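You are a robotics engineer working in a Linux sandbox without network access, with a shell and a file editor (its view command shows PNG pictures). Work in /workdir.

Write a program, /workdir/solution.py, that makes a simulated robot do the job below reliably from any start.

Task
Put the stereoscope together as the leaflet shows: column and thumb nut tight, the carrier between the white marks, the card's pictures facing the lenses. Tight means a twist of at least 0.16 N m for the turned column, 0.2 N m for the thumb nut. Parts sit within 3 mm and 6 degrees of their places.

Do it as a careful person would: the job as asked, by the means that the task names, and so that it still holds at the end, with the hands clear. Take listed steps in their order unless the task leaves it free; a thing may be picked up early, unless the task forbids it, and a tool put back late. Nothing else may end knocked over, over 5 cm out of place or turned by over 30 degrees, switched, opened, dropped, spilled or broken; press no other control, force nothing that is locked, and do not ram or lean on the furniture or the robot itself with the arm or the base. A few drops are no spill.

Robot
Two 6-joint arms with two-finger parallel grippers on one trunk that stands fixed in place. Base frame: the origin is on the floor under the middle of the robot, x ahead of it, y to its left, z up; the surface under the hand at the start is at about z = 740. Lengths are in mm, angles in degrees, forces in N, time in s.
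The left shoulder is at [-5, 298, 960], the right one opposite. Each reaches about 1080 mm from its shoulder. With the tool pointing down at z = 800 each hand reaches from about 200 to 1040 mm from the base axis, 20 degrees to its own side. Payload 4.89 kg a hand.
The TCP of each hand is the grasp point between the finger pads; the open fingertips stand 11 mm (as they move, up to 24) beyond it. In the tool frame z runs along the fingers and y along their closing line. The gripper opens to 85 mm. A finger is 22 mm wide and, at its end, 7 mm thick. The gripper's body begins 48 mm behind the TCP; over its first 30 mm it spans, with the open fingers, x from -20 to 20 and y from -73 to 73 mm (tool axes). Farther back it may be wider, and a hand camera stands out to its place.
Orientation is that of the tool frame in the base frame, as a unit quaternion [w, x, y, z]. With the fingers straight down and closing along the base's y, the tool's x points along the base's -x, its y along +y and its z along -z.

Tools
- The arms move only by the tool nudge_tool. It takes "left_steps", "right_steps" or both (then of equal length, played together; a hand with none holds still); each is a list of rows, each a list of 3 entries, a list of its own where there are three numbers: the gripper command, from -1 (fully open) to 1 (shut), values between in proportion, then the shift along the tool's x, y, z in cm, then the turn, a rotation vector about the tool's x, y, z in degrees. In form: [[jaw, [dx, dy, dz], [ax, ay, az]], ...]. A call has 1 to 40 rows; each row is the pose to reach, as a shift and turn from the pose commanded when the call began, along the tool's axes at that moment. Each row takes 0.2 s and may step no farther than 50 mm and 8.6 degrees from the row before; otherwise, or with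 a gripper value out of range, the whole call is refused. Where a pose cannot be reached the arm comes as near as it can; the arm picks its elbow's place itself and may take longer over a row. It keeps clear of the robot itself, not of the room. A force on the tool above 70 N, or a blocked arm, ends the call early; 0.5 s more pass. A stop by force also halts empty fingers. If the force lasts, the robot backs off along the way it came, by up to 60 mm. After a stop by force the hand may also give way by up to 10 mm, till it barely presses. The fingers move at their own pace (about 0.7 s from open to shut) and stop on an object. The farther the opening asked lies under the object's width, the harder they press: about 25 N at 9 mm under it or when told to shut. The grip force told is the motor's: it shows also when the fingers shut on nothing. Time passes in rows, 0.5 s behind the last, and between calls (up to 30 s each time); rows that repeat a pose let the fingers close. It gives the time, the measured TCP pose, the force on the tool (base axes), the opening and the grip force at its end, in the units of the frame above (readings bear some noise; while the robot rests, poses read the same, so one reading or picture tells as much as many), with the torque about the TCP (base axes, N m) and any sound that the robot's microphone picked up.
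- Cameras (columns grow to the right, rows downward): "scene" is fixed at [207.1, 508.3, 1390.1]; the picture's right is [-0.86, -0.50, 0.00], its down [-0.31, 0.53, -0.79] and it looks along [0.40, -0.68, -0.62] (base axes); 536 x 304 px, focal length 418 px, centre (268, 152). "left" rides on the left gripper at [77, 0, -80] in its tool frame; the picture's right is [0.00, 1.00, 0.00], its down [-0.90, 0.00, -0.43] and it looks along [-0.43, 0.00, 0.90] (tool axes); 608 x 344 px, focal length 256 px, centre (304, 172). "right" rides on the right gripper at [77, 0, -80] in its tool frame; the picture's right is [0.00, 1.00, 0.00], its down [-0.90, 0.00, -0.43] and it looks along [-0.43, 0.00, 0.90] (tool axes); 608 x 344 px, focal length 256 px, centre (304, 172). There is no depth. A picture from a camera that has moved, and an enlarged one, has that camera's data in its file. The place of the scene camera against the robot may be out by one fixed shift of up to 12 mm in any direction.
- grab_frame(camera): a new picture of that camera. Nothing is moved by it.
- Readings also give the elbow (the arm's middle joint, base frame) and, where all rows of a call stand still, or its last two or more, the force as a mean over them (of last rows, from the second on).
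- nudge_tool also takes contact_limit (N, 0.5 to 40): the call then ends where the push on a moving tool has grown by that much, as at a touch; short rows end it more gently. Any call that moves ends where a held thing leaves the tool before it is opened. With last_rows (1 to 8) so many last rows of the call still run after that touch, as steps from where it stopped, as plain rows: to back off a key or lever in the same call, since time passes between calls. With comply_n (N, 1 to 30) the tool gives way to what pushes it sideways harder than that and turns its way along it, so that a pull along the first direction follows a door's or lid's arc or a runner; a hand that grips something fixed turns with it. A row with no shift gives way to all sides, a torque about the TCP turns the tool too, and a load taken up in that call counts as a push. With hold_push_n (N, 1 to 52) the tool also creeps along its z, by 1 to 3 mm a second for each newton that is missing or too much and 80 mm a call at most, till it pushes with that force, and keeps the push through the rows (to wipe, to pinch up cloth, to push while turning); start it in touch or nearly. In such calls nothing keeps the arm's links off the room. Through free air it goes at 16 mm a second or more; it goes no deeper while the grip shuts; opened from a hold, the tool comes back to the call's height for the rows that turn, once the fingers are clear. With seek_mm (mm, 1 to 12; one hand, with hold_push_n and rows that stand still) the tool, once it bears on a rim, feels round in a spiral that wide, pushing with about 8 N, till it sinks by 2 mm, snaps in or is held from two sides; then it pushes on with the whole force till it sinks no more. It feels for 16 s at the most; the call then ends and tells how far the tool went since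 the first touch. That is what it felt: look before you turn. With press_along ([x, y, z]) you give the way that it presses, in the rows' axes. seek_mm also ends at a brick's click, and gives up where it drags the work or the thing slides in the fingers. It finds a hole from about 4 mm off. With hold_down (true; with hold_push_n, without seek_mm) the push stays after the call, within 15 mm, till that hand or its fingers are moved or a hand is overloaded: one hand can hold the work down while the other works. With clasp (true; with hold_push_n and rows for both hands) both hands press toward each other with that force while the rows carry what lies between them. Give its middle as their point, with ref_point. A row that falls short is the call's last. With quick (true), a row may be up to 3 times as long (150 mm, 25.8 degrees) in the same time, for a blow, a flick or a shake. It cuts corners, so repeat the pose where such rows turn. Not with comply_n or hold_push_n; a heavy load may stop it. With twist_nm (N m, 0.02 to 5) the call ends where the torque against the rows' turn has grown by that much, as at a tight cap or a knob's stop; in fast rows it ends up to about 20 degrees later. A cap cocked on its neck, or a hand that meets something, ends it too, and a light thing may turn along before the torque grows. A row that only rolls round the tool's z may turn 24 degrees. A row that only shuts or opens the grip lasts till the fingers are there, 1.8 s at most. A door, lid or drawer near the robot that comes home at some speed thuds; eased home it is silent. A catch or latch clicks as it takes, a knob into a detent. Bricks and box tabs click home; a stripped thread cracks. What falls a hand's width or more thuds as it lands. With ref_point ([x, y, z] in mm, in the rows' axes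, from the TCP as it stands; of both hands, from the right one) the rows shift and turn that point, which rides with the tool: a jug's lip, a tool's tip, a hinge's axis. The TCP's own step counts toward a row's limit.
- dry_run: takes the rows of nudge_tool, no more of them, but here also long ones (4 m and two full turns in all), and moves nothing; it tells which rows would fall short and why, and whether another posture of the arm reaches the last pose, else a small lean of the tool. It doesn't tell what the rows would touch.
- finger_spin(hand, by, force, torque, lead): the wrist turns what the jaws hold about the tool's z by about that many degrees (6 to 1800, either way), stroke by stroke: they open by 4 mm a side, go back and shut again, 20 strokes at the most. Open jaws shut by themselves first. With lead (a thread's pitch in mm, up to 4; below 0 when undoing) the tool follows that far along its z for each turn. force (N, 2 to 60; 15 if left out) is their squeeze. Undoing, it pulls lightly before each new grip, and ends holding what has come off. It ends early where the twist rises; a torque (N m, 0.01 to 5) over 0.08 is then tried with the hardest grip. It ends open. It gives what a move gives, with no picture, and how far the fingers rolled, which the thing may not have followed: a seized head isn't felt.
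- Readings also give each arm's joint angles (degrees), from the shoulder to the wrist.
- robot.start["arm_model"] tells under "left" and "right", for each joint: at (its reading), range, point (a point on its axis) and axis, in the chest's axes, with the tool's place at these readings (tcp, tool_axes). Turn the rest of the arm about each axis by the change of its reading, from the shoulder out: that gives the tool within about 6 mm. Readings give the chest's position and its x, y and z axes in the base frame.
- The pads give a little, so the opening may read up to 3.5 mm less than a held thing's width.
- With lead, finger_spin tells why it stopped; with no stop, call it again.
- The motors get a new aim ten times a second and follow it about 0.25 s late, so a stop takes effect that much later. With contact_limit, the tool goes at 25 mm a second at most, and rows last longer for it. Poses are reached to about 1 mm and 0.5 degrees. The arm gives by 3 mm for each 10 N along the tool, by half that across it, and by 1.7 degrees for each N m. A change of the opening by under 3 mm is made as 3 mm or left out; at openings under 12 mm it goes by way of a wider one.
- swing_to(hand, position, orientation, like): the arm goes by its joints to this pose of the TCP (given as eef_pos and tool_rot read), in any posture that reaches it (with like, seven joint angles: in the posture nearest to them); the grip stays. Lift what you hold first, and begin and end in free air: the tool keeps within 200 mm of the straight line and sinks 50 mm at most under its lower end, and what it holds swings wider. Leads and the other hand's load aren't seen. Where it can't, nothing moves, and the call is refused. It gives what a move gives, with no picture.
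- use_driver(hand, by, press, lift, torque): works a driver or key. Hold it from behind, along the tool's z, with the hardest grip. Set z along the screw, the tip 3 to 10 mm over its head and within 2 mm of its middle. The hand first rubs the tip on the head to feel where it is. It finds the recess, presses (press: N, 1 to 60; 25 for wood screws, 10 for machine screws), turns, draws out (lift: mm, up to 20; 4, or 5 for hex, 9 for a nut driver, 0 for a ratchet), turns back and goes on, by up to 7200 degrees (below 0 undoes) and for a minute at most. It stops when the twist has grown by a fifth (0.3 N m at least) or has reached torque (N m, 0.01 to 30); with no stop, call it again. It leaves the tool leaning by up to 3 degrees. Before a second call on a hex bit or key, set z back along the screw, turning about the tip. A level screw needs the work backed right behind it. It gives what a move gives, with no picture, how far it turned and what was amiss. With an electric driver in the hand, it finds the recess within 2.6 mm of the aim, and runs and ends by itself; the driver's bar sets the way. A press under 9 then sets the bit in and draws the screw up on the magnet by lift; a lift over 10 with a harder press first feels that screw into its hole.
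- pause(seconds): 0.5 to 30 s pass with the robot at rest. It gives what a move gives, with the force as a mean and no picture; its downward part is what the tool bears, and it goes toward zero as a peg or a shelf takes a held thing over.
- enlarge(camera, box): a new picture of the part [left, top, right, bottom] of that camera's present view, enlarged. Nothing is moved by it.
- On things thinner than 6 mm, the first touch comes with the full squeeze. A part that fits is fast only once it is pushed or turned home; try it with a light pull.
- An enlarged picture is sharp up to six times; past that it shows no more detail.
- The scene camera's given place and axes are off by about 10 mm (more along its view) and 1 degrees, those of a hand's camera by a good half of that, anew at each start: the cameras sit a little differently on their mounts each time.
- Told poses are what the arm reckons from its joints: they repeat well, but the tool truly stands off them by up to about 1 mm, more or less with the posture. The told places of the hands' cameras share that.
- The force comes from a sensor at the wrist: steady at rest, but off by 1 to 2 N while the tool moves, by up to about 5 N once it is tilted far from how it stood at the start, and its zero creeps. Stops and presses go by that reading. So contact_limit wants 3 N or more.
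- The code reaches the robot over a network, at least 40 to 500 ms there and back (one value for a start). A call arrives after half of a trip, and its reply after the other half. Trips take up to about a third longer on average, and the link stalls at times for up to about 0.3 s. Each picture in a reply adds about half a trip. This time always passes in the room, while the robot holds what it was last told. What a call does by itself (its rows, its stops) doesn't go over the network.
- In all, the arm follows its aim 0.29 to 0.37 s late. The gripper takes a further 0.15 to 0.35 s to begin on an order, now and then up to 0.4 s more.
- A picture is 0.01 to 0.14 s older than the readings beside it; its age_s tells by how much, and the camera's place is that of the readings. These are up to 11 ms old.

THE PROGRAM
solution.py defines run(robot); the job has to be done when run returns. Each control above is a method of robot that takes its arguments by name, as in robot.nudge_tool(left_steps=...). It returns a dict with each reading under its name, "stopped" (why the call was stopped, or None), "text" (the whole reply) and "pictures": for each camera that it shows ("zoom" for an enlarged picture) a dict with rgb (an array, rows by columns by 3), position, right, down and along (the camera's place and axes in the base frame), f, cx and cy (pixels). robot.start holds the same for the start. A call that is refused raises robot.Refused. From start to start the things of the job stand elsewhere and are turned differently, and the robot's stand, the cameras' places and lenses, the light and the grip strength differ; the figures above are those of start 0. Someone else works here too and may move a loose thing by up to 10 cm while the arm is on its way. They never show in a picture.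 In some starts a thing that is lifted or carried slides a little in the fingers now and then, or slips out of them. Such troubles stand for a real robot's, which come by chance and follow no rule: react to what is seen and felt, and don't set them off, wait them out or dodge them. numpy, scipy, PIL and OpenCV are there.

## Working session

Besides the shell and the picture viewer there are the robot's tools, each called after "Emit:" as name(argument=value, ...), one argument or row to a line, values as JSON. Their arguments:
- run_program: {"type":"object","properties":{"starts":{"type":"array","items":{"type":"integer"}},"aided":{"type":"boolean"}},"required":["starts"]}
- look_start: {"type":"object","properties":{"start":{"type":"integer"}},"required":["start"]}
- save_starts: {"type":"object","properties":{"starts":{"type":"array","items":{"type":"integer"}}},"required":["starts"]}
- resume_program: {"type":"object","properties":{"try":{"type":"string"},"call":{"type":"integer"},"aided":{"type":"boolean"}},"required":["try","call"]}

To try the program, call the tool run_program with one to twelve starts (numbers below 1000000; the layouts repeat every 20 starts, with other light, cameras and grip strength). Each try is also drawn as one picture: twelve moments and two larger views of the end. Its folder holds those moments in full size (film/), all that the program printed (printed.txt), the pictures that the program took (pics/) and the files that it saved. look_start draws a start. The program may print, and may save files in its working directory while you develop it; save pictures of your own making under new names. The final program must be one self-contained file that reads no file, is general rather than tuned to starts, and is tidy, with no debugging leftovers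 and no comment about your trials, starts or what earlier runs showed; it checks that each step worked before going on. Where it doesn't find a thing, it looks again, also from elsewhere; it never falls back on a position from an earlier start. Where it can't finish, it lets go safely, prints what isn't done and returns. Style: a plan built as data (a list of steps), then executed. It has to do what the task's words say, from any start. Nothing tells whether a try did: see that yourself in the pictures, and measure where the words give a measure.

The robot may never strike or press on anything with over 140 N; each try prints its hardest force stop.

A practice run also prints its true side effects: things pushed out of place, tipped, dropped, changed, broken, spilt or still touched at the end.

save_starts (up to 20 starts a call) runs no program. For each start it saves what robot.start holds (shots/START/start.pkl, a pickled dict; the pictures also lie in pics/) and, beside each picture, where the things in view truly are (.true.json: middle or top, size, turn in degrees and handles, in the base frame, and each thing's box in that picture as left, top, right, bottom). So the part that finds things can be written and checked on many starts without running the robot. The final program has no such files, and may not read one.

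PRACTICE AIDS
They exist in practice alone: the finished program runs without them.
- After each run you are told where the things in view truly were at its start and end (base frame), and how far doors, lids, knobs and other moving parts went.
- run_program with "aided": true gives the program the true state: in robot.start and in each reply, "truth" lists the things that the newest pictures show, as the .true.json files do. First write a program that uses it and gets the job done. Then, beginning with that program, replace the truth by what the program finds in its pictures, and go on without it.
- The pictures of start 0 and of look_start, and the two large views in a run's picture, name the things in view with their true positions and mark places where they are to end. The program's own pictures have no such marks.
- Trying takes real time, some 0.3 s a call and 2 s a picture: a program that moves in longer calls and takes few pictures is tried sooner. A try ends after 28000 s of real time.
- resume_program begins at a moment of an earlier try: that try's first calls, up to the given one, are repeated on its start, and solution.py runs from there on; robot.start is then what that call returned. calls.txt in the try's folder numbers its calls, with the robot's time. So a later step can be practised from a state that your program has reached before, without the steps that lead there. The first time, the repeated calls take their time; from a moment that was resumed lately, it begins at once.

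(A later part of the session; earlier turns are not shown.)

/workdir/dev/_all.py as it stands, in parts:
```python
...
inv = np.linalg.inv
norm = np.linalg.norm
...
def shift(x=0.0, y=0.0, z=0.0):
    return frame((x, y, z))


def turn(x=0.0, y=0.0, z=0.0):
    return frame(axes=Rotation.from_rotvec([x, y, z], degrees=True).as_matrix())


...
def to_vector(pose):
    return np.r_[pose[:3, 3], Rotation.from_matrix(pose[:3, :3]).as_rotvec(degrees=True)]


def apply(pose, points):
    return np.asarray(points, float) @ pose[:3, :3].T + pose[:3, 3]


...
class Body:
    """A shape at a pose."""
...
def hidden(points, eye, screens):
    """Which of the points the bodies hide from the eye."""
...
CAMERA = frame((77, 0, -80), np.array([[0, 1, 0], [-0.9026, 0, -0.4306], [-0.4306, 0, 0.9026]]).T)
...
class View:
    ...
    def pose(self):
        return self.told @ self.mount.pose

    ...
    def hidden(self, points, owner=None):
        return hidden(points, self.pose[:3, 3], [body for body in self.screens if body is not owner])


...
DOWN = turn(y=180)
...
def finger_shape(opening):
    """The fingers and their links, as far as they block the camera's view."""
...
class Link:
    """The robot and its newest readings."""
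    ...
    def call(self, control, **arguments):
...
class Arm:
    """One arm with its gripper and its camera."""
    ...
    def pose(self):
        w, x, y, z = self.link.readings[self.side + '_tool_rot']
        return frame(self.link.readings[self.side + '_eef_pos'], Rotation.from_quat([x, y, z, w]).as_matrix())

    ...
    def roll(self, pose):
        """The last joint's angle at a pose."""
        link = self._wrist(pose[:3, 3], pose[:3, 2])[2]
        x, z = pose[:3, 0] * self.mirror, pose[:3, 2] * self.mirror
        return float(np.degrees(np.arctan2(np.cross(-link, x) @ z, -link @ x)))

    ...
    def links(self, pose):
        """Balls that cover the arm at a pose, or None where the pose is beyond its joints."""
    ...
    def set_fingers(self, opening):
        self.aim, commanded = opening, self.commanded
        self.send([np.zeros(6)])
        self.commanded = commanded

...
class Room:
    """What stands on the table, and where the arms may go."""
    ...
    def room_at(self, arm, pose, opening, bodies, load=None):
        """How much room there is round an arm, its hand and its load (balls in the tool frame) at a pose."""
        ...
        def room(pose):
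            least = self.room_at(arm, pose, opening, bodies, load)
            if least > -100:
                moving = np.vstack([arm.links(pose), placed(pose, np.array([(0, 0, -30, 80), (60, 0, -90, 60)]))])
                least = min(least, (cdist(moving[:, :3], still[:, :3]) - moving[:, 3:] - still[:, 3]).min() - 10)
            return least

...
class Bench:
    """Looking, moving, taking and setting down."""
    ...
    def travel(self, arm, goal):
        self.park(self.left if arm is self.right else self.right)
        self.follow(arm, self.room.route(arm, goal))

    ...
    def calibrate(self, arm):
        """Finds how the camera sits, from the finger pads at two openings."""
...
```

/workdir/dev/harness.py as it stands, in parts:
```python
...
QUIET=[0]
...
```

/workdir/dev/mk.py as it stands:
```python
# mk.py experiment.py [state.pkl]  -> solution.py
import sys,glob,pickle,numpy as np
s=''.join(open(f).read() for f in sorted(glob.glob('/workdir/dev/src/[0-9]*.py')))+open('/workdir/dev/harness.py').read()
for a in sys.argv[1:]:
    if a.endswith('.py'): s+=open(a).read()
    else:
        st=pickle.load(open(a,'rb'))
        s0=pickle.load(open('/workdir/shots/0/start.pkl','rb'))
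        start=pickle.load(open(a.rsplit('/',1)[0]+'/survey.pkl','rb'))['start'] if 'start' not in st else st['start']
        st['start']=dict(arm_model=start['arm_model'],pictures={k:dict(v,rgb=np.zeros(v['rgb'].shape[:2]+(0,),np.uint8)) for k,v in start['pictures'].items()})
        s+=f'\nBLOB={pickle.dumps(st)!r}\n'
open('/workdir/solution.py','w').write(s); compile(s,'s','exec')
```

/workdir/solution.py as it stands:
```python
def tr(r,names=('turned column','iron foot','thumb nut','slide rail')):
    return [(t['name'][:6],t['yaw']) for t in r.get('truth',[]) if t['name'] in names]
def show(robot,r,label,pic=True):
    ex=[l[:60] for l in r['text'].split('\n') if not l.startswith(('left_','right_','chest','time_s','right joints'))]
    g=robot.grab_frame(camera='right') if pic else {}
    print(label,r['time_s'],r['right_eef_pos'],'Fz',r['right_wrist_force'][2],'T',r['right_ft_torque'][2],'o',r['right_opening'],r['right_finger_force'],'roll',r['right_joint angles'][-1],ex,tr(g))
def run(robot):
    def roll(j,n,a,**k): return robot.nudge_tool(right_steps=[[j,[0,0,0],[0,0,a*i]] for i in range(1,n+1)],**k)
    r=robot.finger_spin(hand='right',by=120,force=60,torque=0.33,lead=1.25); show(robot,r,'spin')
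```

View /workdir/dev/t.png

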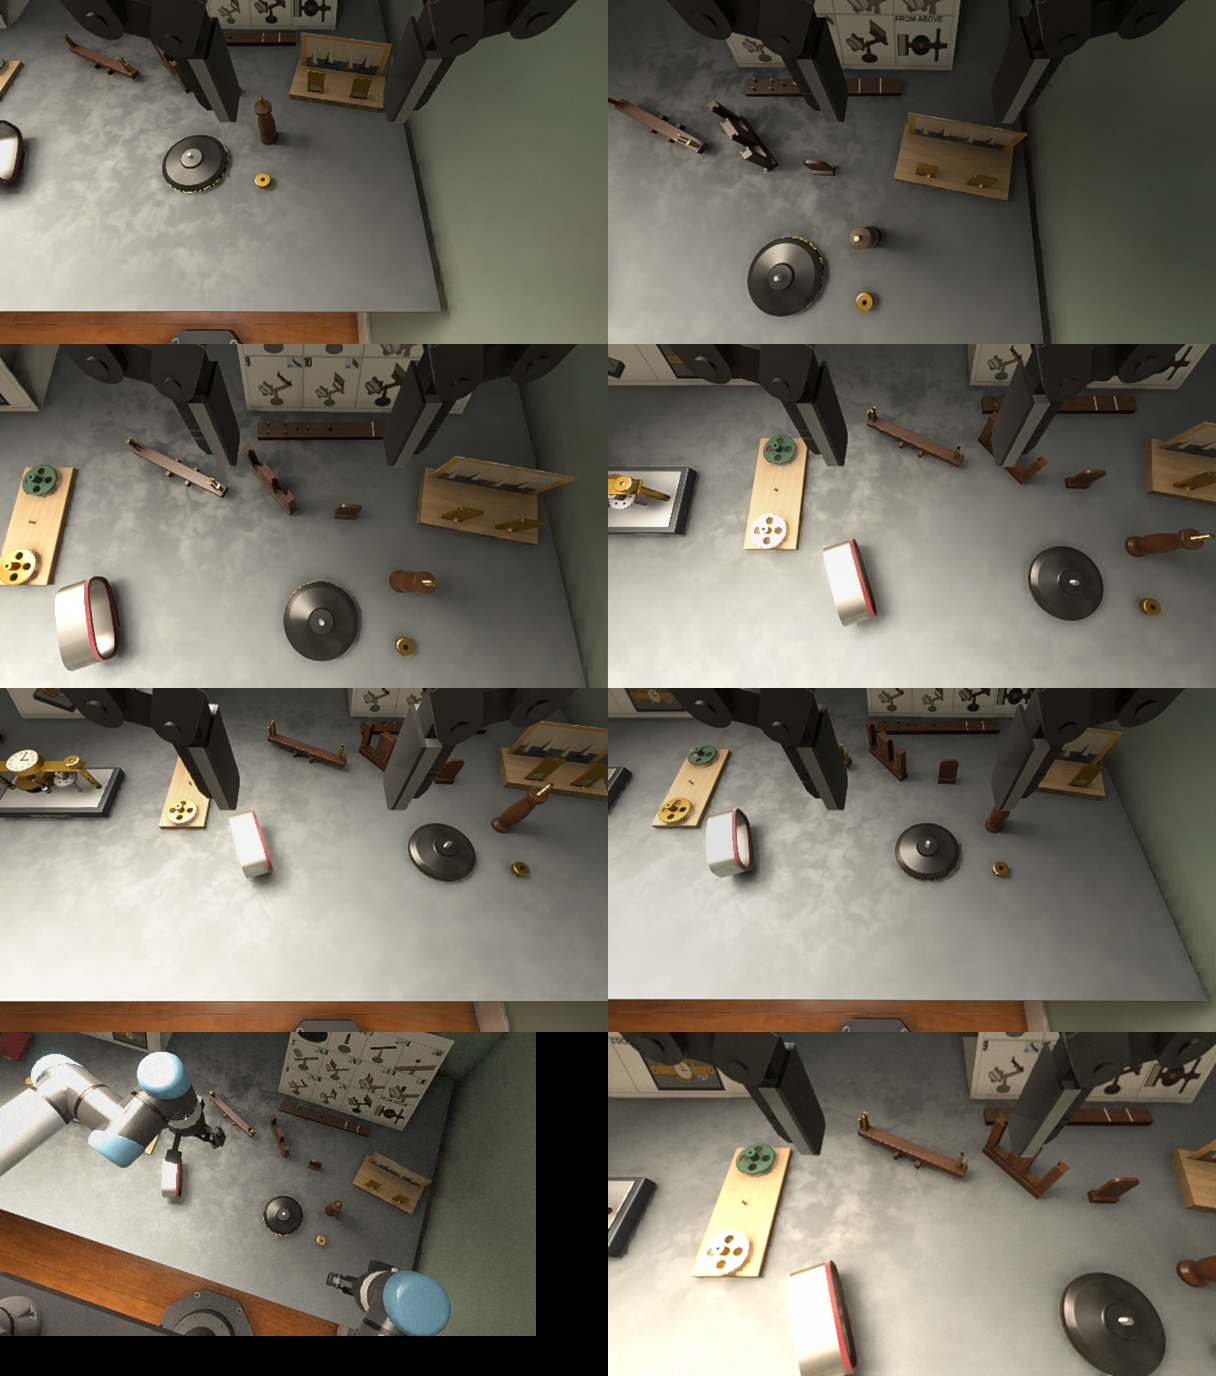

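```bash
cd /workdir; cat > /tmp/a.py <<'E'
exec(open('/workdir/dev/tools.py').read())
for s in range(20):
    st=pickle.load(open(f'/workdir/shots/{s}/start.pkl','rb')); print(s,st['left_eef_pos'],st['right_eef_pos'],st['chest position'],st['pictures']['right']['f'])
class R: start=pickle.load(open('/workdir/shots/0/start.pkl','rb'))
link=Link(R); arm=Arm(link,'right'); room=Room([arm,Arm(link,'left')])
xs,ys=np.arange(320,1001,40),np.arange(260,-661,-40)
P=np.array([(x,y,770) for x in xs[::-1] for y in ys],float)
def cover(spots,opening):
    tot=np.zeros(len(P))
    for x,y,z,b,l in spots:
        T=shift(x,y,z)@turn(z=b)@DOWN@turn(y=l); print((x,y,z,b,l),'room',round(room.room_at(arm,T,opening,[])),'roll',round(arm.roll(T)))
        C=T@CAMERA; L=apply(inv(C),P); px=256*L[:,:2]/L[:,2:]
        ok=(abs(px)<(300,168)).all(1)&(L[:,2]>0)&~hidden(P,C[:3,3],[Body(finger_shape(opening),T)])&(norm(L,axis=1)<620)
        tot+=ok
    print(tot.reshape(len(xs),-1).astype(int))
cover([(430,-380,1090,0,0),(700,-380,1090,0,12),(700,-150,1090,0,12),(640,80,1090,0,12),(430,80,1090,0,0),(430,-150,1090,0,0)],70)
cover([(430,-380,1090,0,0),(720,-400,1090,0,0),(780,-280,1090,-70,0),(740,-80,1090,70,0),(680,60,1090,0,0),(430,60,1090,0,0),(450,-160,1090,0,0)],0)
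E
python3 /tmp/a.py
```

```text
0 [560.4, -1.9, 1089.0] [510.6, -373.1, 1087.6] [-0.0, 0.0, 960.1] 255.5
1 [642.2, 76.7, 1015.0] [427.6, -362.3, 1063.9] [0.0, -0.0, 960.1] 255.5
2 [559.7, 26.3, 1039.9] [456.9, -324.9, 1043.7] [-0.1, 0.1, 960.1] 255.5
3 [646.4, 27.3, 995.2] [413.0, -379.1, 1036.4] [-0.0, 0.1, 960.1] 255.5
4 [560.5, 26.9, 1038.5] [493.4, -405.1, 1085.6] [-0.1, -0.1, 960.0] 255.5
5 [472.6, -39.1, 996.5] [420.3, -596.8, 1055.6] [0.2, -0.1, 959.9] 255.5
6 [560.3, -15.3, 1080.0] [511.7, -451.7, 1030.3] [0.0, 0.2, 960.0] 255.5
7 [554.0, 82.4, 1046.2] [410.1, -382.3, 1081.1] [-0.2, 0.0, 959.8] 255.5
8 [646.5, 17.3, 995.9] [434.0, -354.1, 1053.4] [-0.1, 0.1, 959.9] 255.5
9 [560.6, 14.0, 1036.5] [581.1, -402.3, 1040.9] [-0.1, 0.0, 960.0] 255.5
10 [554.7, 79.4, 1076.8] [403.8, -389.2, 986.3] [0.1, -0.0, 960.0] 255.5
11 [553.9, 83.7, 1002.5] [387.3, -405.3, 993.1] [-0.1, 0.1, 960.0] 255.5
12 [556.7, -69.7, 1059.6] [383.9, -409.0, 1006.4] [-0.2, 0.1, 960.0] 255.5
13 [558.5, 48.3, 1053.7] [532.2, -405.5, 1085.4] [-0.0, -0.0, 960.0] 255.5
14 [642.9, 71.9, 1014.7] [394.7, -398.1, 1034.2] [-0.1, 0.1, 960.0] 255.5
15 [559.4, 39.4, 1084.6] [409.6, -382.8, 1083.5] [-0.0, 0.0, 960.0] 255.5
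16 [558.4, 47.3, 1076.9] [388.2, -404.5, 1032.7] [-0.1, 0.2, 959.9] 255.5
17 [557.7, -56.2, 1021.7] [368.8, -465.7, 1071.6] [-0.0, 0.1, 960.1] 255.5
18 [643.5, 62.2, 986.5] [446.6, -339.2, 1085.3] [0.0, 0.1, 960.0] 255.5
19 [645.5, 39.1, 1010.6] [401.4, -391.3, 1083.4] [0.2, -0.0, 960.2] 255.5
(430, -380, 1090, 0, 0) room 24 roll -15
(700, -380, 1090, 0, 12) room 9 roll -8
(700, -150, 1090, 0, 12) room 130 roll 11
(640, 80, 1090, 0, 12) room 157 roll 28
(430, 80, 1090, 0, 0) room 157 roll 41
(430, -150, 1090, 0, 0) room 67 roll 19
[[1 1 1 1 1 1 2 2 2 2 1 1 2 2 2 1 1 1 1 1 1 0 0 0]
 [0 1 1 1 1 1 1 2 2 1 1 1 1 2 2 1 1 1 1 1 0 0 0 0]
 [0 1 1 1 1 1 1 3 2 1 1 1 1 2 1 1 1 1 1 2 0 0 0 0]
 [0 2 2 2 2 1 1 2 3 2 2 1 1 2 1 1 1 2 2 2 1 0 1 1]
 [1 1 2 2 2 2 2 3 2 2 2 2 2 3 2 1 2 2 2 2 1 0 1 1]
 [1 2 3 3 3 3 4 5 4 3 4 4 4 5 5 3 3 3 3 3 2 2 1 1]
 [2 2 3 3 3 4 4 5 4 4 4 4 4 5 5 4 3 3 3 3 2 2 1 1]
 [2 3 3 4 3 4 4 5 5 5 4 4 4 5 4 4 3 4 3 3 2 2 1 2]
 [2 3 4 4 4 4 4 5 6 5 5 5 5 6 4 4 3 4 4 3 2 2 2 2]
 [2 4 4 4 4 5 4 6 6 5 6 6 5 6 4 5 4 4 4 4 2 3 2 2]
 [3 4 4 4 4 5 6 6 6 6 6 6 6 6 6 5 5 4 4 4 4 3 2 2]
 [4 4 4 4 4 5 6 6 6 6 6 6 6 6 6 6 5 4 4 4 4 3 2 2]
 [4 4 4 4 4 5 6 6 6 6 6 6 6 6 6 6 4 4 4 4 4 4 2 2]
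 [3 3 3 3 3 4 4 4 4 4 4 4 4 4 4 4 2 2 2 2 2 2 1 1]
 [3 3 3 3 3 4 4 4 4 4 4 4 4 4 4 4 3 2 2 2 2 2 1 1]
 [2 2 2 2 2 3 3 3 3 3 3 3 3 3 3 3 2 2 2 2 2 2 1 1]
 [2 2 2 2 2 2 3 3 3 3 3 3 3 3 3 3 2 2 2 2 2 1 1 1]
 [1 2 2 2 2 2 3 3 3 3 3 3 3 3 3 2 2 2 2 2 2 1 1 1]]
(430, -380, 1090, 0, 0) room 24 roll -15
(720, -400, 1090, 0, 0) room -7 roll -10
(780, -280, 1090, -70, 0) room 86 roll 70
(740, -80, 1090, 70, 0) room 157 roll -54
(680, 60, 1090, 0, 0) room 157 roll 28
(430, 60, 1090, 0, 0) room 147 roll 40
(450, -160, 1090, 0, 0) room 72 roll 17
[[0 0 0 1 1 1 1 1 2 3 3 4 3 3 2 1 1 1 1 1 1 1 1 1]
 [1 1 1 2 1 1 1 2 3 4 4 4 4 3 3 1 1 1 1 2 1 1 1 1]
 [1 1 1 2 1 1 1 3 3 4 4 4 4 4 2 1 1 1 1 1 1 1 1 1]
 [1 1 1 1 1 1 1 3 3 3 4 4 4 4 3 2 2 2 1 1 1 1 1 1]
 [1 1 1 1 1 2 3 3 3 3 4 4 4 3 3 3 2 2 1 1 1 1 1 1]
 [1 1 1 1 1 2 3 3 3 3 4 4 4 3 3 3 2 2 2 1 1 1 1 1]
 [1 1 1 1 3 3 3 3 3 3 3 4 4 3 3 3 4 3 2 2 2 2 1 1]
 [2 3 2 3 3 4 4 4 4 5 5 6 5 4 4 4 4 3 3 2 3 3 3 2]
 [3 3 4 4 3 3 4 5 6 5 5 6 5 6 5 4 4 3 4 4 3 3 3 2]
 [3 4 4 4 3 3 4 6 6 6 5 5 6 6 6 4 4 3 4 4 4 3 3 3]
 [3 4 4 4 4 4 5 6 6 6 6 5 6 6 6 6 4 4 4 4 4 3 3 2]
 [4 4 4 4 4 4 5 5 5 5 5 4 4 5 5 5 3 3 3 3 3 3 2 1]
 [3 3 3 3 3 4 4 4 4 4 3 3 3 4 4 4 4 3 3 3 3 3 1 1]
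 [2 3 3 3 3 4 4 4 4 4 3 3 3 4 4 4 4 3 3 3 3 3 2 1]
 [2 3 3 3 3 4 4 4 4 4 3 3 3 3 4 4 4 3 3 3 3 2 1 1]
 [2 2 3 3 3 4 4 4 4 3 3 3 3 3 4 4 4 3 3 3 2 2 1 1]
 [1 2 2 3 3 3 4 4 4 3 3 3 3 3 3 4 3 3 3 2 2 1 1 1]
 [1 2 2 2 3 3 4 4 3 3 3 3 3 3 3 3 2 2 2 2 2 1 1 1]]
```

```bash
cd /workdir; cat > /tmp/a.py <<'E'
exec(open('/workdir/dev/tools.py').read())
class R: start=pickle.load(open('/workdir/shots/0/start.pkl','rb'))
link=Link(R); arm=Arm(link,'right'); room=Room([arm,Arm(link,'left')])
xs,ys=np.arange(340,981,40),np.arange(260,-661,-40)
P=np.array([(x,y,770) for x in xs[::-1] for y in ys],float)
C={}
for x,y,b in itertools.product(range(400,900,50),range(-400,201,50),(-90,-60,-30,0,30,60,90)):
    T=shift(x,y,1100)@turn(z=b)@DOWN
    if room.room_at(arm,T,0,[])<25 or arm.links(shift(20)@T) is None: continue
    Cm=T@CAMERA; L=apply(inv(Cm),P); px=256*L[:,:2]/L[:,2:]
    C[x,y,b]=((abs(px)<(296,164)).all(1)&(L[:,2]>0)&~hidden(P,Cm[:3,3],[Body(finger_shape(0),T)]))*np.clip((700-norm(L,axis=1))/250,0,1)
K=list(C); A=np.array([C[k] for k in K]); rng=np.random.default_rng(0)
for n in (6,7):
  best=None
  for rep in range(12):
    ch=list(rng.integers(len(K),size=n))
    for it in range(5*n):
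        i=it%n; rest=A[ch].sum(0)-A[ch[i]]; sc=-np.exp(-0.9*(rest+A)).mean(1)-np.abs([k[2] for k in K])*2e-5; ch[i]=sc.argmax()
    if not best or sc.max()>best[0]: best=sc.max(),ch
  print(best[0],sorted(K[i] for i in best[1])); print((A[best[1]]>0.2).sum(0).reshape(len(xs),-1))
E
python3 /tmp/a.py
```

```text
-0.17002405944479904 [(450, -350, 0), (450, -300, 0), (600, 150, -90), (600, 150, -90), (700, -300, 0), (800, -300, 0)]
[[2 2 2 2 3 3 4 4 4 4 2 2 2 1 0 1 2 2 2 2 2 2 2 1]
 [2 2 2 3 3 4 4 4 4 4 4 2 2 1 1 1 2 2 2 2 2 2 2 2]
 [2 2 2 3 4 4 4 4 4 4 4 2 2 2 1 2 2 2 2 2 2 2 2 2]
 [2 2 3 4 4 4 4 4 4 4 4 4 2 2 2 2 2 2 2 2 2 2 2 2]
 [2 2 2 4 4 4 4 4 4 4 4 2 2 2 2 2 2 2 2 2 2 2 2 2]
 [2 2 2 4 4 4 4 5 6 5 4 2 2 2 2 2 2 2 2 2 3 3 3 2]
 [2 2 3 3 4 4 5 6 6 6 6 4 3 2 2 2 2 3 3 4 4 4 4 3]
 [2 2 2 3 4 5 6 6 6 6 4 4 4 3 2 2 3 3 4 4 4 4 4 4]
 [2 2 2 3 4 5 5 5 3 3 3 3 3 2 1 1 2 3 3 3 3 3 3 3]
 [2 2 2 2 4 5 5 5 3 3 3 3 3 3 3 3 3 3 3 3 3 3 3 3]
 [2 2 2 3 5 5 5 5 3 3 3 3 3 3 3 3 3 3 3 3 3 3 3 3]
 [2 2 2 3 4 4 4 4 2 2 2 2 2 2 2 2 2 2 2 2 2 2 2 2]
 [2 2 3 3 4 4 4 4 4 4 2 2 2 2 2 2 2 2 2 2 2 2 2 2]
 [2 2 2 3 4 4 4 4 4 4 4 2 2 2 2 2 2 2 2 2 2 2 2 2]
 [2 2 2 3 4 4 4 4 4 4 4 2 2 2 2 2 2 2 2 2 2 2 2 2]
 [2 2 2 2 3 4 4 4 4 4 4 2 2 2 2 2 2 2 2 2 2 2 2 2]
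 [2 2 2 2 3 4 4 4 4 4 4 4 2 2 2 2 2 2 2 2 2 2 2 2]]
-0.12752522689171172 [(450, -350, 0), (450, -250, 0), (600, 150, -90), (600, 150, -90), (700, -300, -90), (700, -300, 0), (800, -300, 0)]
[[2 2 2 2 3 3 4 4 4 4 2 3 3 2 1 2 3 3 3 3 3 3 3 1]
 [2 2 2 3 3 4 4 4 4 4 4 3 3 2 2 2 3 3 3 3 3 3 3 2]
 [2 2 2 3 4 4 4 4 4 4 4 3 3 3 2 3 3 3 3 3 3 3 2 2]
 [2 2 3 4 4 4 4 4 4 4 4 5 3 3 3 3 3 3 3 3 3 3 2 2]
 [2 2 2 4 4 4 4 4 4 4 4 3 3 3 3 3 3 3 3 3 3 3 2 2]
 [2 2 2 4 4 4 5 4 5 5 4 3 3 3 3 3 3 3 3 4 4 3 3 2]
 [2 2 3 3 4 5 5 6 6 6 5 4 4 3 3 3 4 4 4 5 4 4 3 3]
 [2 2 2 3 5 5 6 6 6 6 4 4 4 4 3 4 4 4 5 4 4 4 4 3]
 [2 2 2 4 4 5 5 5 3 3 3 4 3 3 2 3 3 4 4 4 3 3 3 3]
 [2 2 3 3 4 5 5 5 3 3 3 4 4 4 4 4 4 4 4 4 4 4 3 3]
 [2 2 3 3 5 5 5 5 3 3 3 4 4 4 4 4 4 4 4 4 4 4 3 3]
 [2 3 3 3 4 4 4 4 2 2 2 3 3 3 3 3 3 3 3 3 3 3 2 2]
 [2 3 3 3 4 4 4 4 4 4 2 3 3 3 3 3 3 3 3 3 3 3 2 2]
 [2 3 3 3 4 4 4 4 4 4 4 3 3 3 3 3 3 3 3 3 3 3 3 2]
 [2 2 3 3 4 4 4 4 4 4 4 3 3 3 3 3 3 3 3 3 3 3 3 2]
 [2 2 3 3 3 4 4 4 4 4 4 3 3 3 3 3 3 3 3 3 3 3 2 2]
 [2 2 2 3 3 4 4 4 4 4 4 5 3 3 3 3 3 3 3 3 3 2 2 2]]
```

```bash
cd /workdir; cat > dev/e7.py <<'E'
def run(robot):
    b=Bench(robot); truth={}; QUIET[0]=1; Link.call=_call
    def note():
        for t in b.link.readings.get('truth',[]): truth[(t['name'],tuple(t['centre']))]=t
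    note(); pics=[]; R=b.right
    b.travel(R,shift(450,-350,1100)@DOWN); print(b.calibrate(R),to_vector(R.mount.pose))
    R.set_fingers(0)
    for x,y,h in ((450,-350,0),(700,-320,0),(790,-280,-20),(720,-250,-90),(720,-20,60),(620,150,-80),(450,60,0),(450,-150,0)):
        b.travel(R,shift(x,y,1100)@turn(z=h)@DOWN)
        r=b.link.call('grab_frame',camera='right'); note(); pics.append(dict(r['pictures']['right'],opening=R.opening,tcp=R.pose[:3,3]))
    pickle.dump(dict(start=robot.start,pics=pics,mount=R.mount.pose,truth=list(truth.values())),open('survey.pkl','wb'))
    print(b.link.readings['time_s'])
E
python3 dev/mk.py dev/e7.py; for s in 0 5 17 18; do python3 dev/fake.py $s /workdir/solution.py; done
```

```text
[0.9029469685303952, 0.8806828330594801] [ 3.85  3.07 -2.2  -0.25 -0.15  0.02]
38.5
FAKE END 0 placed 0 sim 39 calls 24 pics 12 cpu 3 []
FAKE END 5 placed 0 sim 4 calls 2 pics 2 cpu 1 []
[0.9023329004602483, 0.8863754527937648] [-2.58 -2.53 -0.7   0.03 -0.62  0.25]
39.1
FAKE END 17 placed 0 sim 39 calls 24 pics 12 cpu 3 []
[0.9005226566824074, 0.8813467034487039] [-1.13  1.24  5.    0.58 -0.25  0.32]
38.3
FAKE END 18 placed 0 sim 38 calls 24 pics 12 cpu 3 []
Traceback (most recent call last):
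  File "/workdir/dev/fake.py", line 169, in <module>
    try: runpy.run_path(sys.argv[2])['run'](r)
         ~~~~~~~~~~~~~~~~~~~~~~~~~~~~~~~~~~^^^
  File "/workdir/solution.py", line 1196, in run
    b.travel(R,shift(450,-350,1100)@DOWN); print(b.calibrate(R),to_vector(R.mount.pose))
    ~~~~~~~~^^^^^^^^^^^^^^^^^^^^^^^^^^^^^
  File "/workdir/solution.py", line 984, in travel
    self.follow(arm, self.room.route(arm, goal))
    ~~~~~~~~~~~^^^^^^^^^^^^^^^^^^^^^^^^^^^^^^^^^
  File "/workdir/solution.py", line 975, in follow
    raise Trouble(f'there is no free way for the {arm.side} arm')
<run_path>.Trouble: there is no free way for the right arm
```

```bash
cd /workdir; sed -i 's/^    note(); pics=\[\]; R=b.right$/    note(); pics=[]; R=b.right; b.room.wall=min(-570,R.pose[1,3]-85)/' dev/e7.py; python3 dev/mk.py dev/e7.py; for s in 5 6 10 11 12 ; do python3 dev/fake.py $s /workdir/solution.py | tail -1; done
```

```text
FAKE END 5 placed 0 sim 40 calls 24 pics 12 cpu 3 []
FAKE END 6 placed 0 sim 39 calls 24 pics 12 cpu 2 []
FAKE END 10 placed 0 sim 38 calls 24 pics 12 cpu 2 []
FAKE END 11 placed 0 sim 39 calls 24 pics 12 cpu 2 []
FAKE END 12 placed 0 sim 39 calls 24 pics 12 cpu 3 []
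```

Emit:
run_program(
  starts=[20,21,22,23,24,25,26,27,28,29],
  aided=true,
)

```text
start 20: the program ran to its end; ended at 36 s after 23 calls; force stops 0; side effects: none; picture: runs/021_start20/film.png
truly, at the start (base frame, mm): iron foot middle [546.0, -131.0, 759.0], turned -17.0 degrees; slide rail middle [773.0, -330.0, 751.0], turned 94.0 degrees; eye hood middle [465.0, 4.0, 771.0], turned -102.0 degrees; lens board middle [716.0, 164.0, 777.0], turned -14.0 degrees; framed lens middle [634.0, -351.0, 779.0], turned -4.0 degrees; framed lens middle [629.0, -441.0, 779.0], turned -4.0 degrees; dividing fin middle [509.0, 150.0, 770.0], turned 17.0 degrees; card carrier middle [732.0, -47.0, 769.0], turned 130.0 degrees; stereo card middle [702.0, -400.0, 790.0], turned -4.0 degrees; turned column middle [522.0, -286.0, 756.0], turned -145.0 degrees; thumb nut middle [561.0, -418.0, 747.0], turned -113.0 degrees; slotted holder middle [667.0, -398.0, 748.0], turned -94.0 degrees
truly, at the end (base frame, mm): iron foot middle [546.0, -131.0, 759.0], turned -17.0 degrees; slide rail middle [773.0, -330.0, 751.0], turned 94.0 degrees; eye hood middle [465.0, 4.0, 771.0], turned -102.0 degrees; lens board middle [716.0, 164.0, 777.0], turned -14.0 degrees; framed lens middle [634.0, -351.0, 779.0], turned -4.0 degrees; framed lens middle [629.0, -441.0, 779.0], turned -4.0 degrees; dividing fin middle [509.0, 150.0, 770.0], turned 17.0 degrees; card carrier middle [732.0, -47.0, 769.0], turned 130.0 degrees; stereo card middle [702.0, -400.0, 790.0], turned -4.0 degrees; turned column middle [522.0, -286.0, 756.0], turned -145.0 degrees; thumb nut middle [561.0, -418.0, 747.0], turned -113.0 degrees; new wheel middle [555.0, 325.0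, 764.0], turned -90.0 degrees
[0.7812662096259232, 0.793526948321426] [-7.2   1.19  2.64  0.24 -0.26 -0.18]
35.2

start 21: the program ran to its end; ended at 32 s after 23 calls; force stops 0; side effects: none; picture: runs/021_start21/film.png
truly, at the start (base frame, mm): iron foot middle [572.0, -172.0, 759.0], turned -26.0 degrees; slide rail middle [912.0, -205.0, 751.0], turned -90.0 degrees; eye hood middle [574.0, 179.0, 771.0], turned 109.0 degrees; lens board middle [798.0, -88.0, 777.0], turned -51.0 degrees; framed lens middle [737.0, -399.0, 779.0], turned -11.0 degrees; framed lens middle [719.0, -487.0, 779.0], turned -11.0 degrees; dividing fin middle [748.0, -218.0, 770.0], turned 87.0 degrees; card carrier middle [827.0, 80.0, 769.0], turned -27.0 degrees; stereo card middle [797.0, -457.0, 790.0], turned -11.0 degrees; turned column middle [632.0, -306.0, 799.0], turned -74.0 degrees; thumb nut middle [534.0, -302.0, 747.0], turned -98.0 degrees; new wheel middle [655.0, 325.0, 764.0], turned -90.0 degrees; peg board middle [730.0, 325.0, 752.0], turned -90.0 degrees; corroded wheel middle [805.0, 325.0, 764.0], turned -90.0 degrees; slotted holder middle [763.0, -450.0, 748.0], turned -101.0 degrees
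truly, at the end (base frame, mm): iron foot middle [572.0, -172.0, 759.0], turned -26.0 degrees; slide rail middle [912.0, -205.0, 751.0], turned -90.0 degrees; eye hood middle [574.0, 179.0, 771.0], turned 109.0 degrees; lens board middle [798.0, -88.0, 777.0], turned -51.0 degrees; framed lens middle [737.0, -399.0, 779.0], turned -11.0 degrees; framed lens middle [719.0, -487.0, 779.0], turned -11.0 degrees; dividing fin middle [748.0, -218.0, 770.0], turned 87.0 degrees; card carrier middle [827.0, 80.0, 769.0], turned -27.0 degrees; stereo card middle [797.0, -457.0, 790.0], turned -11.0 degrees; turned column middle [632.0, -306.0, 799.0], turned -74.0 degrees; thumb nut middle [534.0, -302.0, 747.0], turned -98.0 degrees
[0.7227247932398574, 0.6936451328417692] [ 4.8  -1.7  -0.37 -0.03 -0.24 -0.07]
31.6

start 22: the program ran to its end; ended at 39 s after 23 calls; force stops 0; side effects: none; picture: runs/021_start22/film.png
truly, at the start (base frame, mm): iron foot middle [747.0, -136.0, 759.0], turned 157.0 degrees; slide rail middle [903.0, -69.0, 751.0], turned -92.0 degrees; eye hood middle [580.0, -178.0, 771.0], turned -88.0 degrees; lens board middle [632.0, 65.0, 777.0], turned -97.0 degrees; framed lens middle [751.0, -371.0, 779.0], turned 12.0 degrees; framed lens middle [770.0, -459.0, 779.0], turned 12.0 degrees; dividing fin middle [782.0, 11.0, 770.0], turned 74.0 degrees; card carrier middle [844.0, 79.0, 769.0], turned 1.0 degrees; stereo card middle [829.0, -401.0, 790.0], turned 12.0 degrees; turned column middle [610.0, -271.0, 799.0], turned -122.0 degrees; thumb nut middle [679.0, -419.0, 747.0], turned -104.0 degrees; new wheel middle [655.0, 325.0, 764.0], turned -90.0 degrees
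truly, at the end (base frame, mm): iron foot middle [747.0, -136.0, 759.0], turned 157.0 degrees; slide rail middle [903.0, -69.0, 751.0], turned -92.0 degrees; eye hood middle [580.0, -178.0, 771.0], turned -88.0 degrees; lens board middle [632.0, 65.0, 777.0], turned -97.0 degrees; framed lens middle [751.0, -371.0, 779.0], turned 12.0 degrees; framed lens middle [770.0, -459.0, 779.0], turned 12.0 degrees; dividing fin middle [782.0, 11.0, 770.0], turned 74.0 degrees; card carrier middle [844.0, 79.0, 769.0], turned 1.0 degrees; stereo card middle [829.0, -401.0, 790.0], turned 12.0 degrees; turned column middle [610.0, -271.0, 799.0], turned -122.0 degrees; thumb nut middle [679.0, -419.0, 747.0], turned -104.0 degrees
[0.7237482922204304, 0.748091176856106] [0.89 1.05 0.21 0.11 0.05 0.  ]
37.6

start 23: the program ran to its end; ended at 33 s after 23 calls; force stops 0; side effects: none; picture: runs/021_start23/film.png
truly, at the start (base frame, mm): iron foot middle [620.0, -138.0, 759.0], turned -173.0 degrees; slide rail middle [805.0, -185.0, 751.0], turned -94.0 degrees; eye hood middle [405.0, 22.0, 771.0], turned 138.0 degrees; lens board middle [601.0, -28.0, 777.0], turned 91.0 degrees; framed lens middle [650.0, -341.0, 779.0], turned -5.0 degrees; framed lens middle [643.0, -431.0, 779.0], turned -5.0 degrees; dividing fin middle [629.0, 55.0, 770.0], turned 24.0 degrees; card carrier middle [735.0, 98.0, 769.0], turned -5.0 degrees; stereo card middle [716.0, -392.0, 790.0], turned -5.0 degrees; turned column middle [485.0, -239.0, 799.0], turned -104.0 degrees; thumb nut middle [619.0, -238.0, 747.0], turned 64.0 degrees; new wheel middle [555.0, 325.0, 764.0], turned -90.0 degrees; slotted holder middle [681.0, -389.0, 748.0], turned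 -95.0 degrees; peg board middle [630.0, 325.0, 752.0], turned -90.0 degrees; corroded wheel middle [705.0, 325.0, 764.0], turned -90.0 degrees; knurled nut middle [610.0, 502.0, 831.0], turned -90.0 degrees
truly, at the end (base frame, mm): iron foot middle [620.0, -138.0, 759.0], turned -173.0 degrees; slide rail middle [805.0, -185.0, 751.0], turned -94.0 degrees; eye hood middle [405.0, 22.0, 771.0], turned 138.0 degrees; lens board middle [601.0, -28.0, 777.0], turned 91.0 degrees; framed lens middle [650.0, -341.0, 779.0], turned -5.0 degrees; framed lens middle [643.0, -431.0, 779.0], turned -5.0 degrees; dividing fin middle [629.0, 55.0, 770.0], turned 24.0 degrees; card carrier middle [735.0, 98.0, 769.0], turned -5.0 degrees; stereo card middle [716.0, -392.0, 790.0], turned -5.0 degrees; turned column middle [485.0, -239.0, 799.0], turned -104.0 degrees; thumb nut middle [619.0, -238.0, 747.0], turned 64.0 degrees; knurled nut middle [610.0, 502.0, 831.0], turned -90.0 degrees; new wheel middle [555.0, 325.0, 764.0], turned -90.0 degrees; escape wheel middle [601.0, 537.0, 805.0], turned -90.0 degrees; dial bridge middle [610.0, 590.0, 830.0], turned -90.0 degrees
[0.2951544765186, 0.4890061034101677] [-3.13  0.73  8.02  0.09  0.04 -0.18]
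32.7

start 24: the program ran to its end; ended at 33 s after 23 calls; force stops 0; side effects: none; picture: runs/021_start24/film.png
truly, at the start (base frame, mm): iron foot middle [608.0, -160.0, 759.0], turned 177.0 degrees; slide rail middle [853.0, -179.0, 751.0], turned -93.0 degrees; eye hood middle [552.0, -28.0, 771.0], turned -58.0 degrees; lens board middle [670.0, 114.0, 777.0], turned 129.0 degrees; framed lens middle [697.0, -420.0, 779.0], turned -4.0 degrees; framed lens middle [690.0, -509.0, 779.0], turned -4.0 degrees; dividing fin middle [764.0, -116.0, 770.0], turned 8.0 degrees; card carrier middle [770.0, 99.0, 769.0], turned 0.0 degrees; stereo card middle [763.0, -470.0, 790.0], turned -4.0 degrees; turned column middle [478.0, -252.0, 799.0], turned -58.0 degrees; thumb nut middle [594.0, -304.0, 747.0], turned -115.0 degrees; slotted holder middle [728.0, -467.0, 748.0], turned -94.0 degrees; new wheel middle [605.0, 275.0, 764.0], turned -90.0 degrees; peg board middle [680.0, 275.0, 752.0], turned -90.0 degrees; corroded wheel middle [755.0, 275.0, 764.0], turned -90.0 degrees
truly, at the end (base frame, mm): iron foot middle [608.0, -160.0, 759.0], turned 177.0 degrees; slide rail middle [853.0, -179.0, 751.0], turned -93.0 degrees; eye hood middle [552.0, -28.0, 771.0], turned -58.0 degrees; lens board middle [670.0, 114.0, 777.0], turned 129.0 degrees; framed lens middle [697.0, -420.0, 779.0], turned -4.0 degrees; framed lens middle [690.0, -509.0, 779.0], turned -4.0 degrees; dividing fin middle [764.0, -116.0, 770.0], turned 8.0 degrees; card carrier middle [770.0, 99.0, 769.0], turned 0.0 degrees; stereo card middle [763.0, -470.0, 790.0], turned -4.0 degrees; turned column middle [478.0, -252.0, 799.0], turned -58.0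 degrees; thumb nut middle [594.0, -304.0, 747.0], turned -115.0 degrees; knurled nut middle [660.0, 452.0, 831.0], turned -90.0 degrees; escape wheel middle [651.0, 487.0, 805.0], turned -90.0 degrees; dial bridge middle [660.0, 540.0, 830.0], turned -90.0 degrees; new wheel middle [605.0, 275.0, 764.0], turned -90.0 degrees
[0.6886287573904077, 0.6778782324596861] [  0.26  -2.13 -13.16   0.04  -0.46  -0.02]
32.8

start 25: the program ran to its end; ended at 35 s after 23 calls; force stops 0; side effects: none; picture: runs/021_start25/film.png
truly, at the start (base frame, mm): iron foot middle [697.0, -358.0, 759.0], turned 96.0 degrees; slide rail middle [408.0, -213.0, 751.0], turned 93.0 degrees; eye hood middle [604.0, 31.0, 771.0], turned -157.0 degrees; lens board middle [723.0, -188.0, 777.0], turned -99.0 degrees; framed lens middle [668.0, -497.0, 779.0], turned -7.0 degrees; framed lens middle [656.0, -587.0, 779.0], turned -7.0 degrees; dividing fin middle [391.0, -452.0, 770.0], turned 143.0 degrees; card carrier middle [759.0, 49.0, 769.0], turned 139.0 degrees; stereo card middle [732.0, -551.0, 790.0], turned -7.0 degrees; turned column middle [515.0, -322.0, 799.0], turned -55.0 degrees; thumb nut middle [511.0, -399.0, 747.0], turned -115.0 degrees; new wheel middle [555.0, 225.0, 764.0], turned -90.0 degrees; peg board middle [630.0, 225.0, 752.0], turned -90.0 degrees; corroded wheel middle [705.0, 225.0, 764.0], turned -90.0 degrees; slotted holder middle [697.0, -547.0, 748.0], turned -97.0 degrees
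truly, at the end (base frame, mm): iron foot middle [697.0, -358.0, 759.0], turned 96.0 degrees; slide rail middle [408.0, -213.0, 751.0], turned 93.0 degrees; eye hood middle [604.0, 31.0, 771.0], turned -157.0 degrees; lens board middle [723.0, -188.0, 777.0], turned -99.0 degrees; framed lens middle [668.0, -497.0, 779.0], turned -7.0 degrees; framed lens middle [656.0, -587.0, 779.0], turned -7.0 degrees; dividing fin middle [391.0, -452.0, 770.0], turned 143.0 degrees; card carrier middle [759.0, 49.0, 769.0], turned 139.0 degrees; stereo card middle [732.0, -551.0, 790.0], turned -7.0 degrees; turned column middle [515.0, -322.0, 799.0], turned -55.0 degrees; thumb nut middle [511.0, -399.0, 747.0], turned -115.0 degrees; knurled nut middle [610.0, 402.0, 831.0], turned -90.0 degrees; dial bridge middle [610.0, 490.0, 830.0], turned -90.0 degrees; escape wheel middle [601.0, 437.0, 805.0], turned -90.0 degrees; third wheel middle [616.0, 466.0, 798.0], turned -90.0 degrees; knurled nut middle [610.0, 578.0, 831.0], turned -90.0 degrees
[0.6906103113555789, 0.6880214761440013] [-2.98  0.21 -7.42 -0.12  0.17  0.08]
34.8

start 26: the program ran to its end; ended at 29 s after 23 calls; force stops 0; side effects: none; picture: runs/021_start26/film.png
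truly, at the start (base frame, mm): iron foot middle [748.0, -240.0, 759.0], turned -156.0 degrees; slide rail middle [880.0, -245.0, 751.0], turned -90.0 degrees; eye hood middle [589.0, -85.0, 771.0], turned -68.0 degrees; lens board middle [959.0, 13.0, 777.0], turned -171.0 degrees; framed lens middle [774.0, -469.0, 779.0], turned 4.0 degrees; framed lens middle [780.0, -559.0, 779.0], turned 4.0 degrees; dividing fin middle [807.0, -11.0, 770.0], turned 67.0 degrees; card carrier middle [869.0, 38.0, 769.0], turned 5.0 degrees; stereo card middle [847.0, -510.0, 790.0], turned 4.0 degrees; turned column middle [681.0, -367.0, 799.0], turned -70.0 degrees; thumb nut middle [566.0, -444.0, 747.0], turned -96.0 degrees; new wheel middle [655.0, 275.0, 764.0], turned -90.0 degrees; peg board middle [730.0, 275.0, 752.0], turned -90.0 degrees; corroded wheel middle [805.0, 275.0, 764.0], turned -90.0 degrees
truly, at the end (base frame, mm): iron foot middle [748.0, -240.0, 759.0], turned -156.0 degrees; slide rail middle [880.0, -245.0, 751.0], turned -90.0 degrees; eye hood middle [589.0, -85.0, 771.0], turned -68.0 degrees; lens board middle [959.0, 13.0, 777.0], turned -171.0 degrees; framed lens middle [774.0, -469.0, 779.0], turned 4.0 degrees; framed lens middle [780.0, -559.0, 779.0], turned 4.0 degrees; dividing fin middle [807.0, -11.0, 770.0], turned 67.0 degrees; card carrier middle [869.0, 38.0, 769.0], turned 5.0 degrees; stereo card middle [847.0, -510.0, 790.0], turned 4.0 degrees; turned column middle [681.0, -367.0, 799.0], turned -70.0 degrees; thumb nut middle [566.0, -444.0, 747.0], turned -96.0 degrees
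[0.2962833593673342, 0.4571102996550197] [-8.73 -2.61 -5.05  0.09  0.03  0.49]
29.3

start 27: the program ran to its end; ended at 31 s after 23 calls; force stops 0; side effects: none; picture: runs/021_start27/film.png
truly, at the start (base frame, mm): iron foot middle [467.0, -174.0, 759.0], turned 63.0 degrees; slide rail middle [801.0, -373.0, 751.0], turned 92.0 degrees; eye hood middle [519.0, 59.0, 771.0], turned -134.0 degrees; lens board middle [355.0, -73.0, 777.0], turned 3.0 degrees; framed lens middle [657.0, -396.0, 779.0], turned -3.0 degrees; framed lens middle [652.0, -486.0, 779.0], turned -3.0 degrees; dividing fin middle [531.0, 155.0, 770.0], turned -4.0 degrees; card carrier middle [719.0, -18.0, 769.0], turned 59.0 degrees; stereo card middle [725.0, -445.0, 790.0], turned -3.0 degrees; turned column middle [613.0, -291.0, 756.0], turned -1.0 degrees; thumb nut middle [569.0, -406.0, 747.0], turned -92.0 degrees; new wheel middle [555.0, 325.0, 764.0], turned -90.0 degrees; peg board middle [630.0, 325.0, 752.0], turned -90.0 degrees; slotted holder middle [690.0, -443.0, 748.0], turned -93.0 degrees; corroded wheel middle [705.0, 325.0, 764.0], turned -90.0 degrees
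truly, at the end (base frame, mm): iron foot middle [467.0, -174.0, 759.0], turned 63.0 degrees; slide rail middle [801.0, -373.0, 751.0], turned 92.0 degrees; eye hood middle [519.0, 59.0, 771.0], turned -134.0 degrees; lens board middle [355.0, -73.0, 777.0], turned 3.0 degrees; framed lens middle [657.0, -396.0, 779.0], turned -3.0 degrees; framed lens middle [652.0, -486.0, 779.0], turned -3.0 degrees; dividing fin middle [531.0, 155.0, 770.0], turned -4.0 degrees; card carrier middle [719.0, -18.0, 769.0], turned 59.0 degrees; stereo card middle [725.0, -445.0, 790.0], turned -3.0 degrees; turned column middle [613.0, -291.0, 756.0], turned -1.0 degrees; thumb nut middle [569.0, -406.0, 747.0], turned -92.0 degrees; knurled nut middle [610.0, 502.0, 831.0], turned -90.0 degrees; new wheel middle [555.0, 325.0, 764.0], turned -90.0 degrees; escape wheel middle [601.0, 537.0, 805.0], turned -90.0 degrees; dial bridge middle [610.0, 590.0, 830.0], turned -90.0 degrees; third wheel middle [616.0, 566.0, 798.0], turned -90.0 degrees
[0.7562030746901699, 0.8141224191650268] [ 2.49  2.22 14.18  0.36  0.17 -0.03]
30.8

start 28: the program ran to its end; ended at 34 s after 23 calls; force stops 0; side effects: none; picture: runs/021_start28/film.png
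truly, at the start (base frame, mm): iron foot middle [787.0, -195.0, 759.0], turned 48.0 degrees; slide rail middle [918.0, -179.0, 751.0], turned -92.0 degrees; eye hood middle [605.0, 52.0, 771.0], turned 105.0 degrees; lens board middle [623.0, -123.0, 777.0], turned -67.0 degrees; framed lens middle [741.0, -373.0, 779.0], turned -20.0 degrees; framed lens middle [711.0, -457.0, 779.0], turned -20.0 degrees; dividing fin middle [784.0, -70.0, 770.0], turned -95.0 degrees; card carrier middle [781.0, 99.0, 769.0], turned -21.0 degrees; stereo card middle [792.0, -439.0, 790.0], turned -20.0 degrees; turned column middle [619.0, -314.0, 799.0], turned -122.0 degrees; thumb nut middle [571.0, -397.0, 747.0], turned -72.0 degrees; slotted holder middle [759.0, -427.0, 748.0], turned -110.0 degrees; new wheel middle [655.0, 325.0, 764.0], turned -90.0 degrees
truly, at the end (base frame, mm): iron foot middle [787.0, -195.0, 759.0], turned 48.0 degrees; slide rail middle [918.0, -179.0, 751.0], turned -92.0 degrees; eye hood middle [605.0, 52.0, 771.0], turned 105.0 degrees; lens board middle [623.0, -123.0, 777.0], turned -67.0 degrees; framed lens middle [741.0, -373.0, 779.0], turned -20.0 degrees; framed lens middle [711.0, -457.0, 779.0], turned -20.0 degrees; dividing fin middle [784.0, -70.0, 770.0], turned -95.0 degrees; card carrier middle [781.0, 99.0, 769.0], turned -21.0 degrees; stereo card middle [792.0, -439.0, 790.0], turned -20.0 degrees; turned column middle [619.0, -314.0, 799.0], turned -122.0 degrees; thumb nut middle [571.0, -397.0, 747.0], turned -72.0 degrees
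[0.7297846019310539, 0.7743903729028014] [-3.76  4.77  3.88  0.53 -0.22 -0.08]
33.5

start 29: the program ran to its end; ended at 33 s after 23 calls; force stops 0; side effects: none; picture: runs/021_start29/film.png
truly, at the start (base frame, mm): iron foot middle [579.0, -132.0, 759.0], turned -37.0 degrees; slide rail middle [905.0, -118.0, 751.0], turned -85.0 degrees; eye hood middle [653.0, 37.0, 771.0], turned 22.0 degrees; lens board middle [584.0, 164.0, 777.0], turned 81.0 degrees; framed lens middle [718.0, -311.0, 779.0], turned 3.0 degrees; framed lens middle [723.0, -401.0, 779.0], turned 3.0 degrees; dividing fin middle [549.0, -6.0, 770.0], turned 90.0 degrees; card carrier middle [786.0, 97.0, 769.0], turned -8.0 degrees; stereo card middle [791.0, -352.0, 790.0], turned 3.0 degrees; turned column middle [657.0, -270.0, 799.0], turned -62.0 degrees; thumb nut middle [650.0, -397.0, 747.0], turned 108.0 degrees; new wheel middle [655.0, 325.0, 764.0], turned -90.0 degrees; peg board middle [730.0, 325.0, 752.0], turned -90.0 degrees; slotted holder middle [756.0, -354.0, 748.0], turned -87.0 degrees
truly, at the end (base frame, mm): iron foot middle [579.0, -132.0, 759.0], turned -37.0 degrees; slide rail middle [905.0, -118.0, 751.0], turned -85.0 degrees; eye hood middle [653.0, 37.0, 771.0], turned 22.0 degrees; lens board middle [584.0, 164.0, 777.0], turned 81.0 degrees; framed lens middle [718.0, -311.0, 779.0], turned 3.0 degrees; framed lens middle [723.0, -401.0, 779.0], turned 3.0 degrees; dividing fin middle [549.0, -6.0, 770.0], turned 90.0 degrees; card carrier middle [786.0, 97.0, 769.0], turned -8.0 degrees; stereo card middle [791.0, -352.0, 790.0], turned 3.0 degrees; turned column middle [657.0, -270.0, 799.0], turned -62.0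 degrees; thumb nut middle [650.0, -397.0, 747.0], turned 108.0 degrees
[0.7015406627946006, 0.666821587641726] [ 4.13 -5.26 -8.87  0.26  0.02  0.  ]
32.3
```

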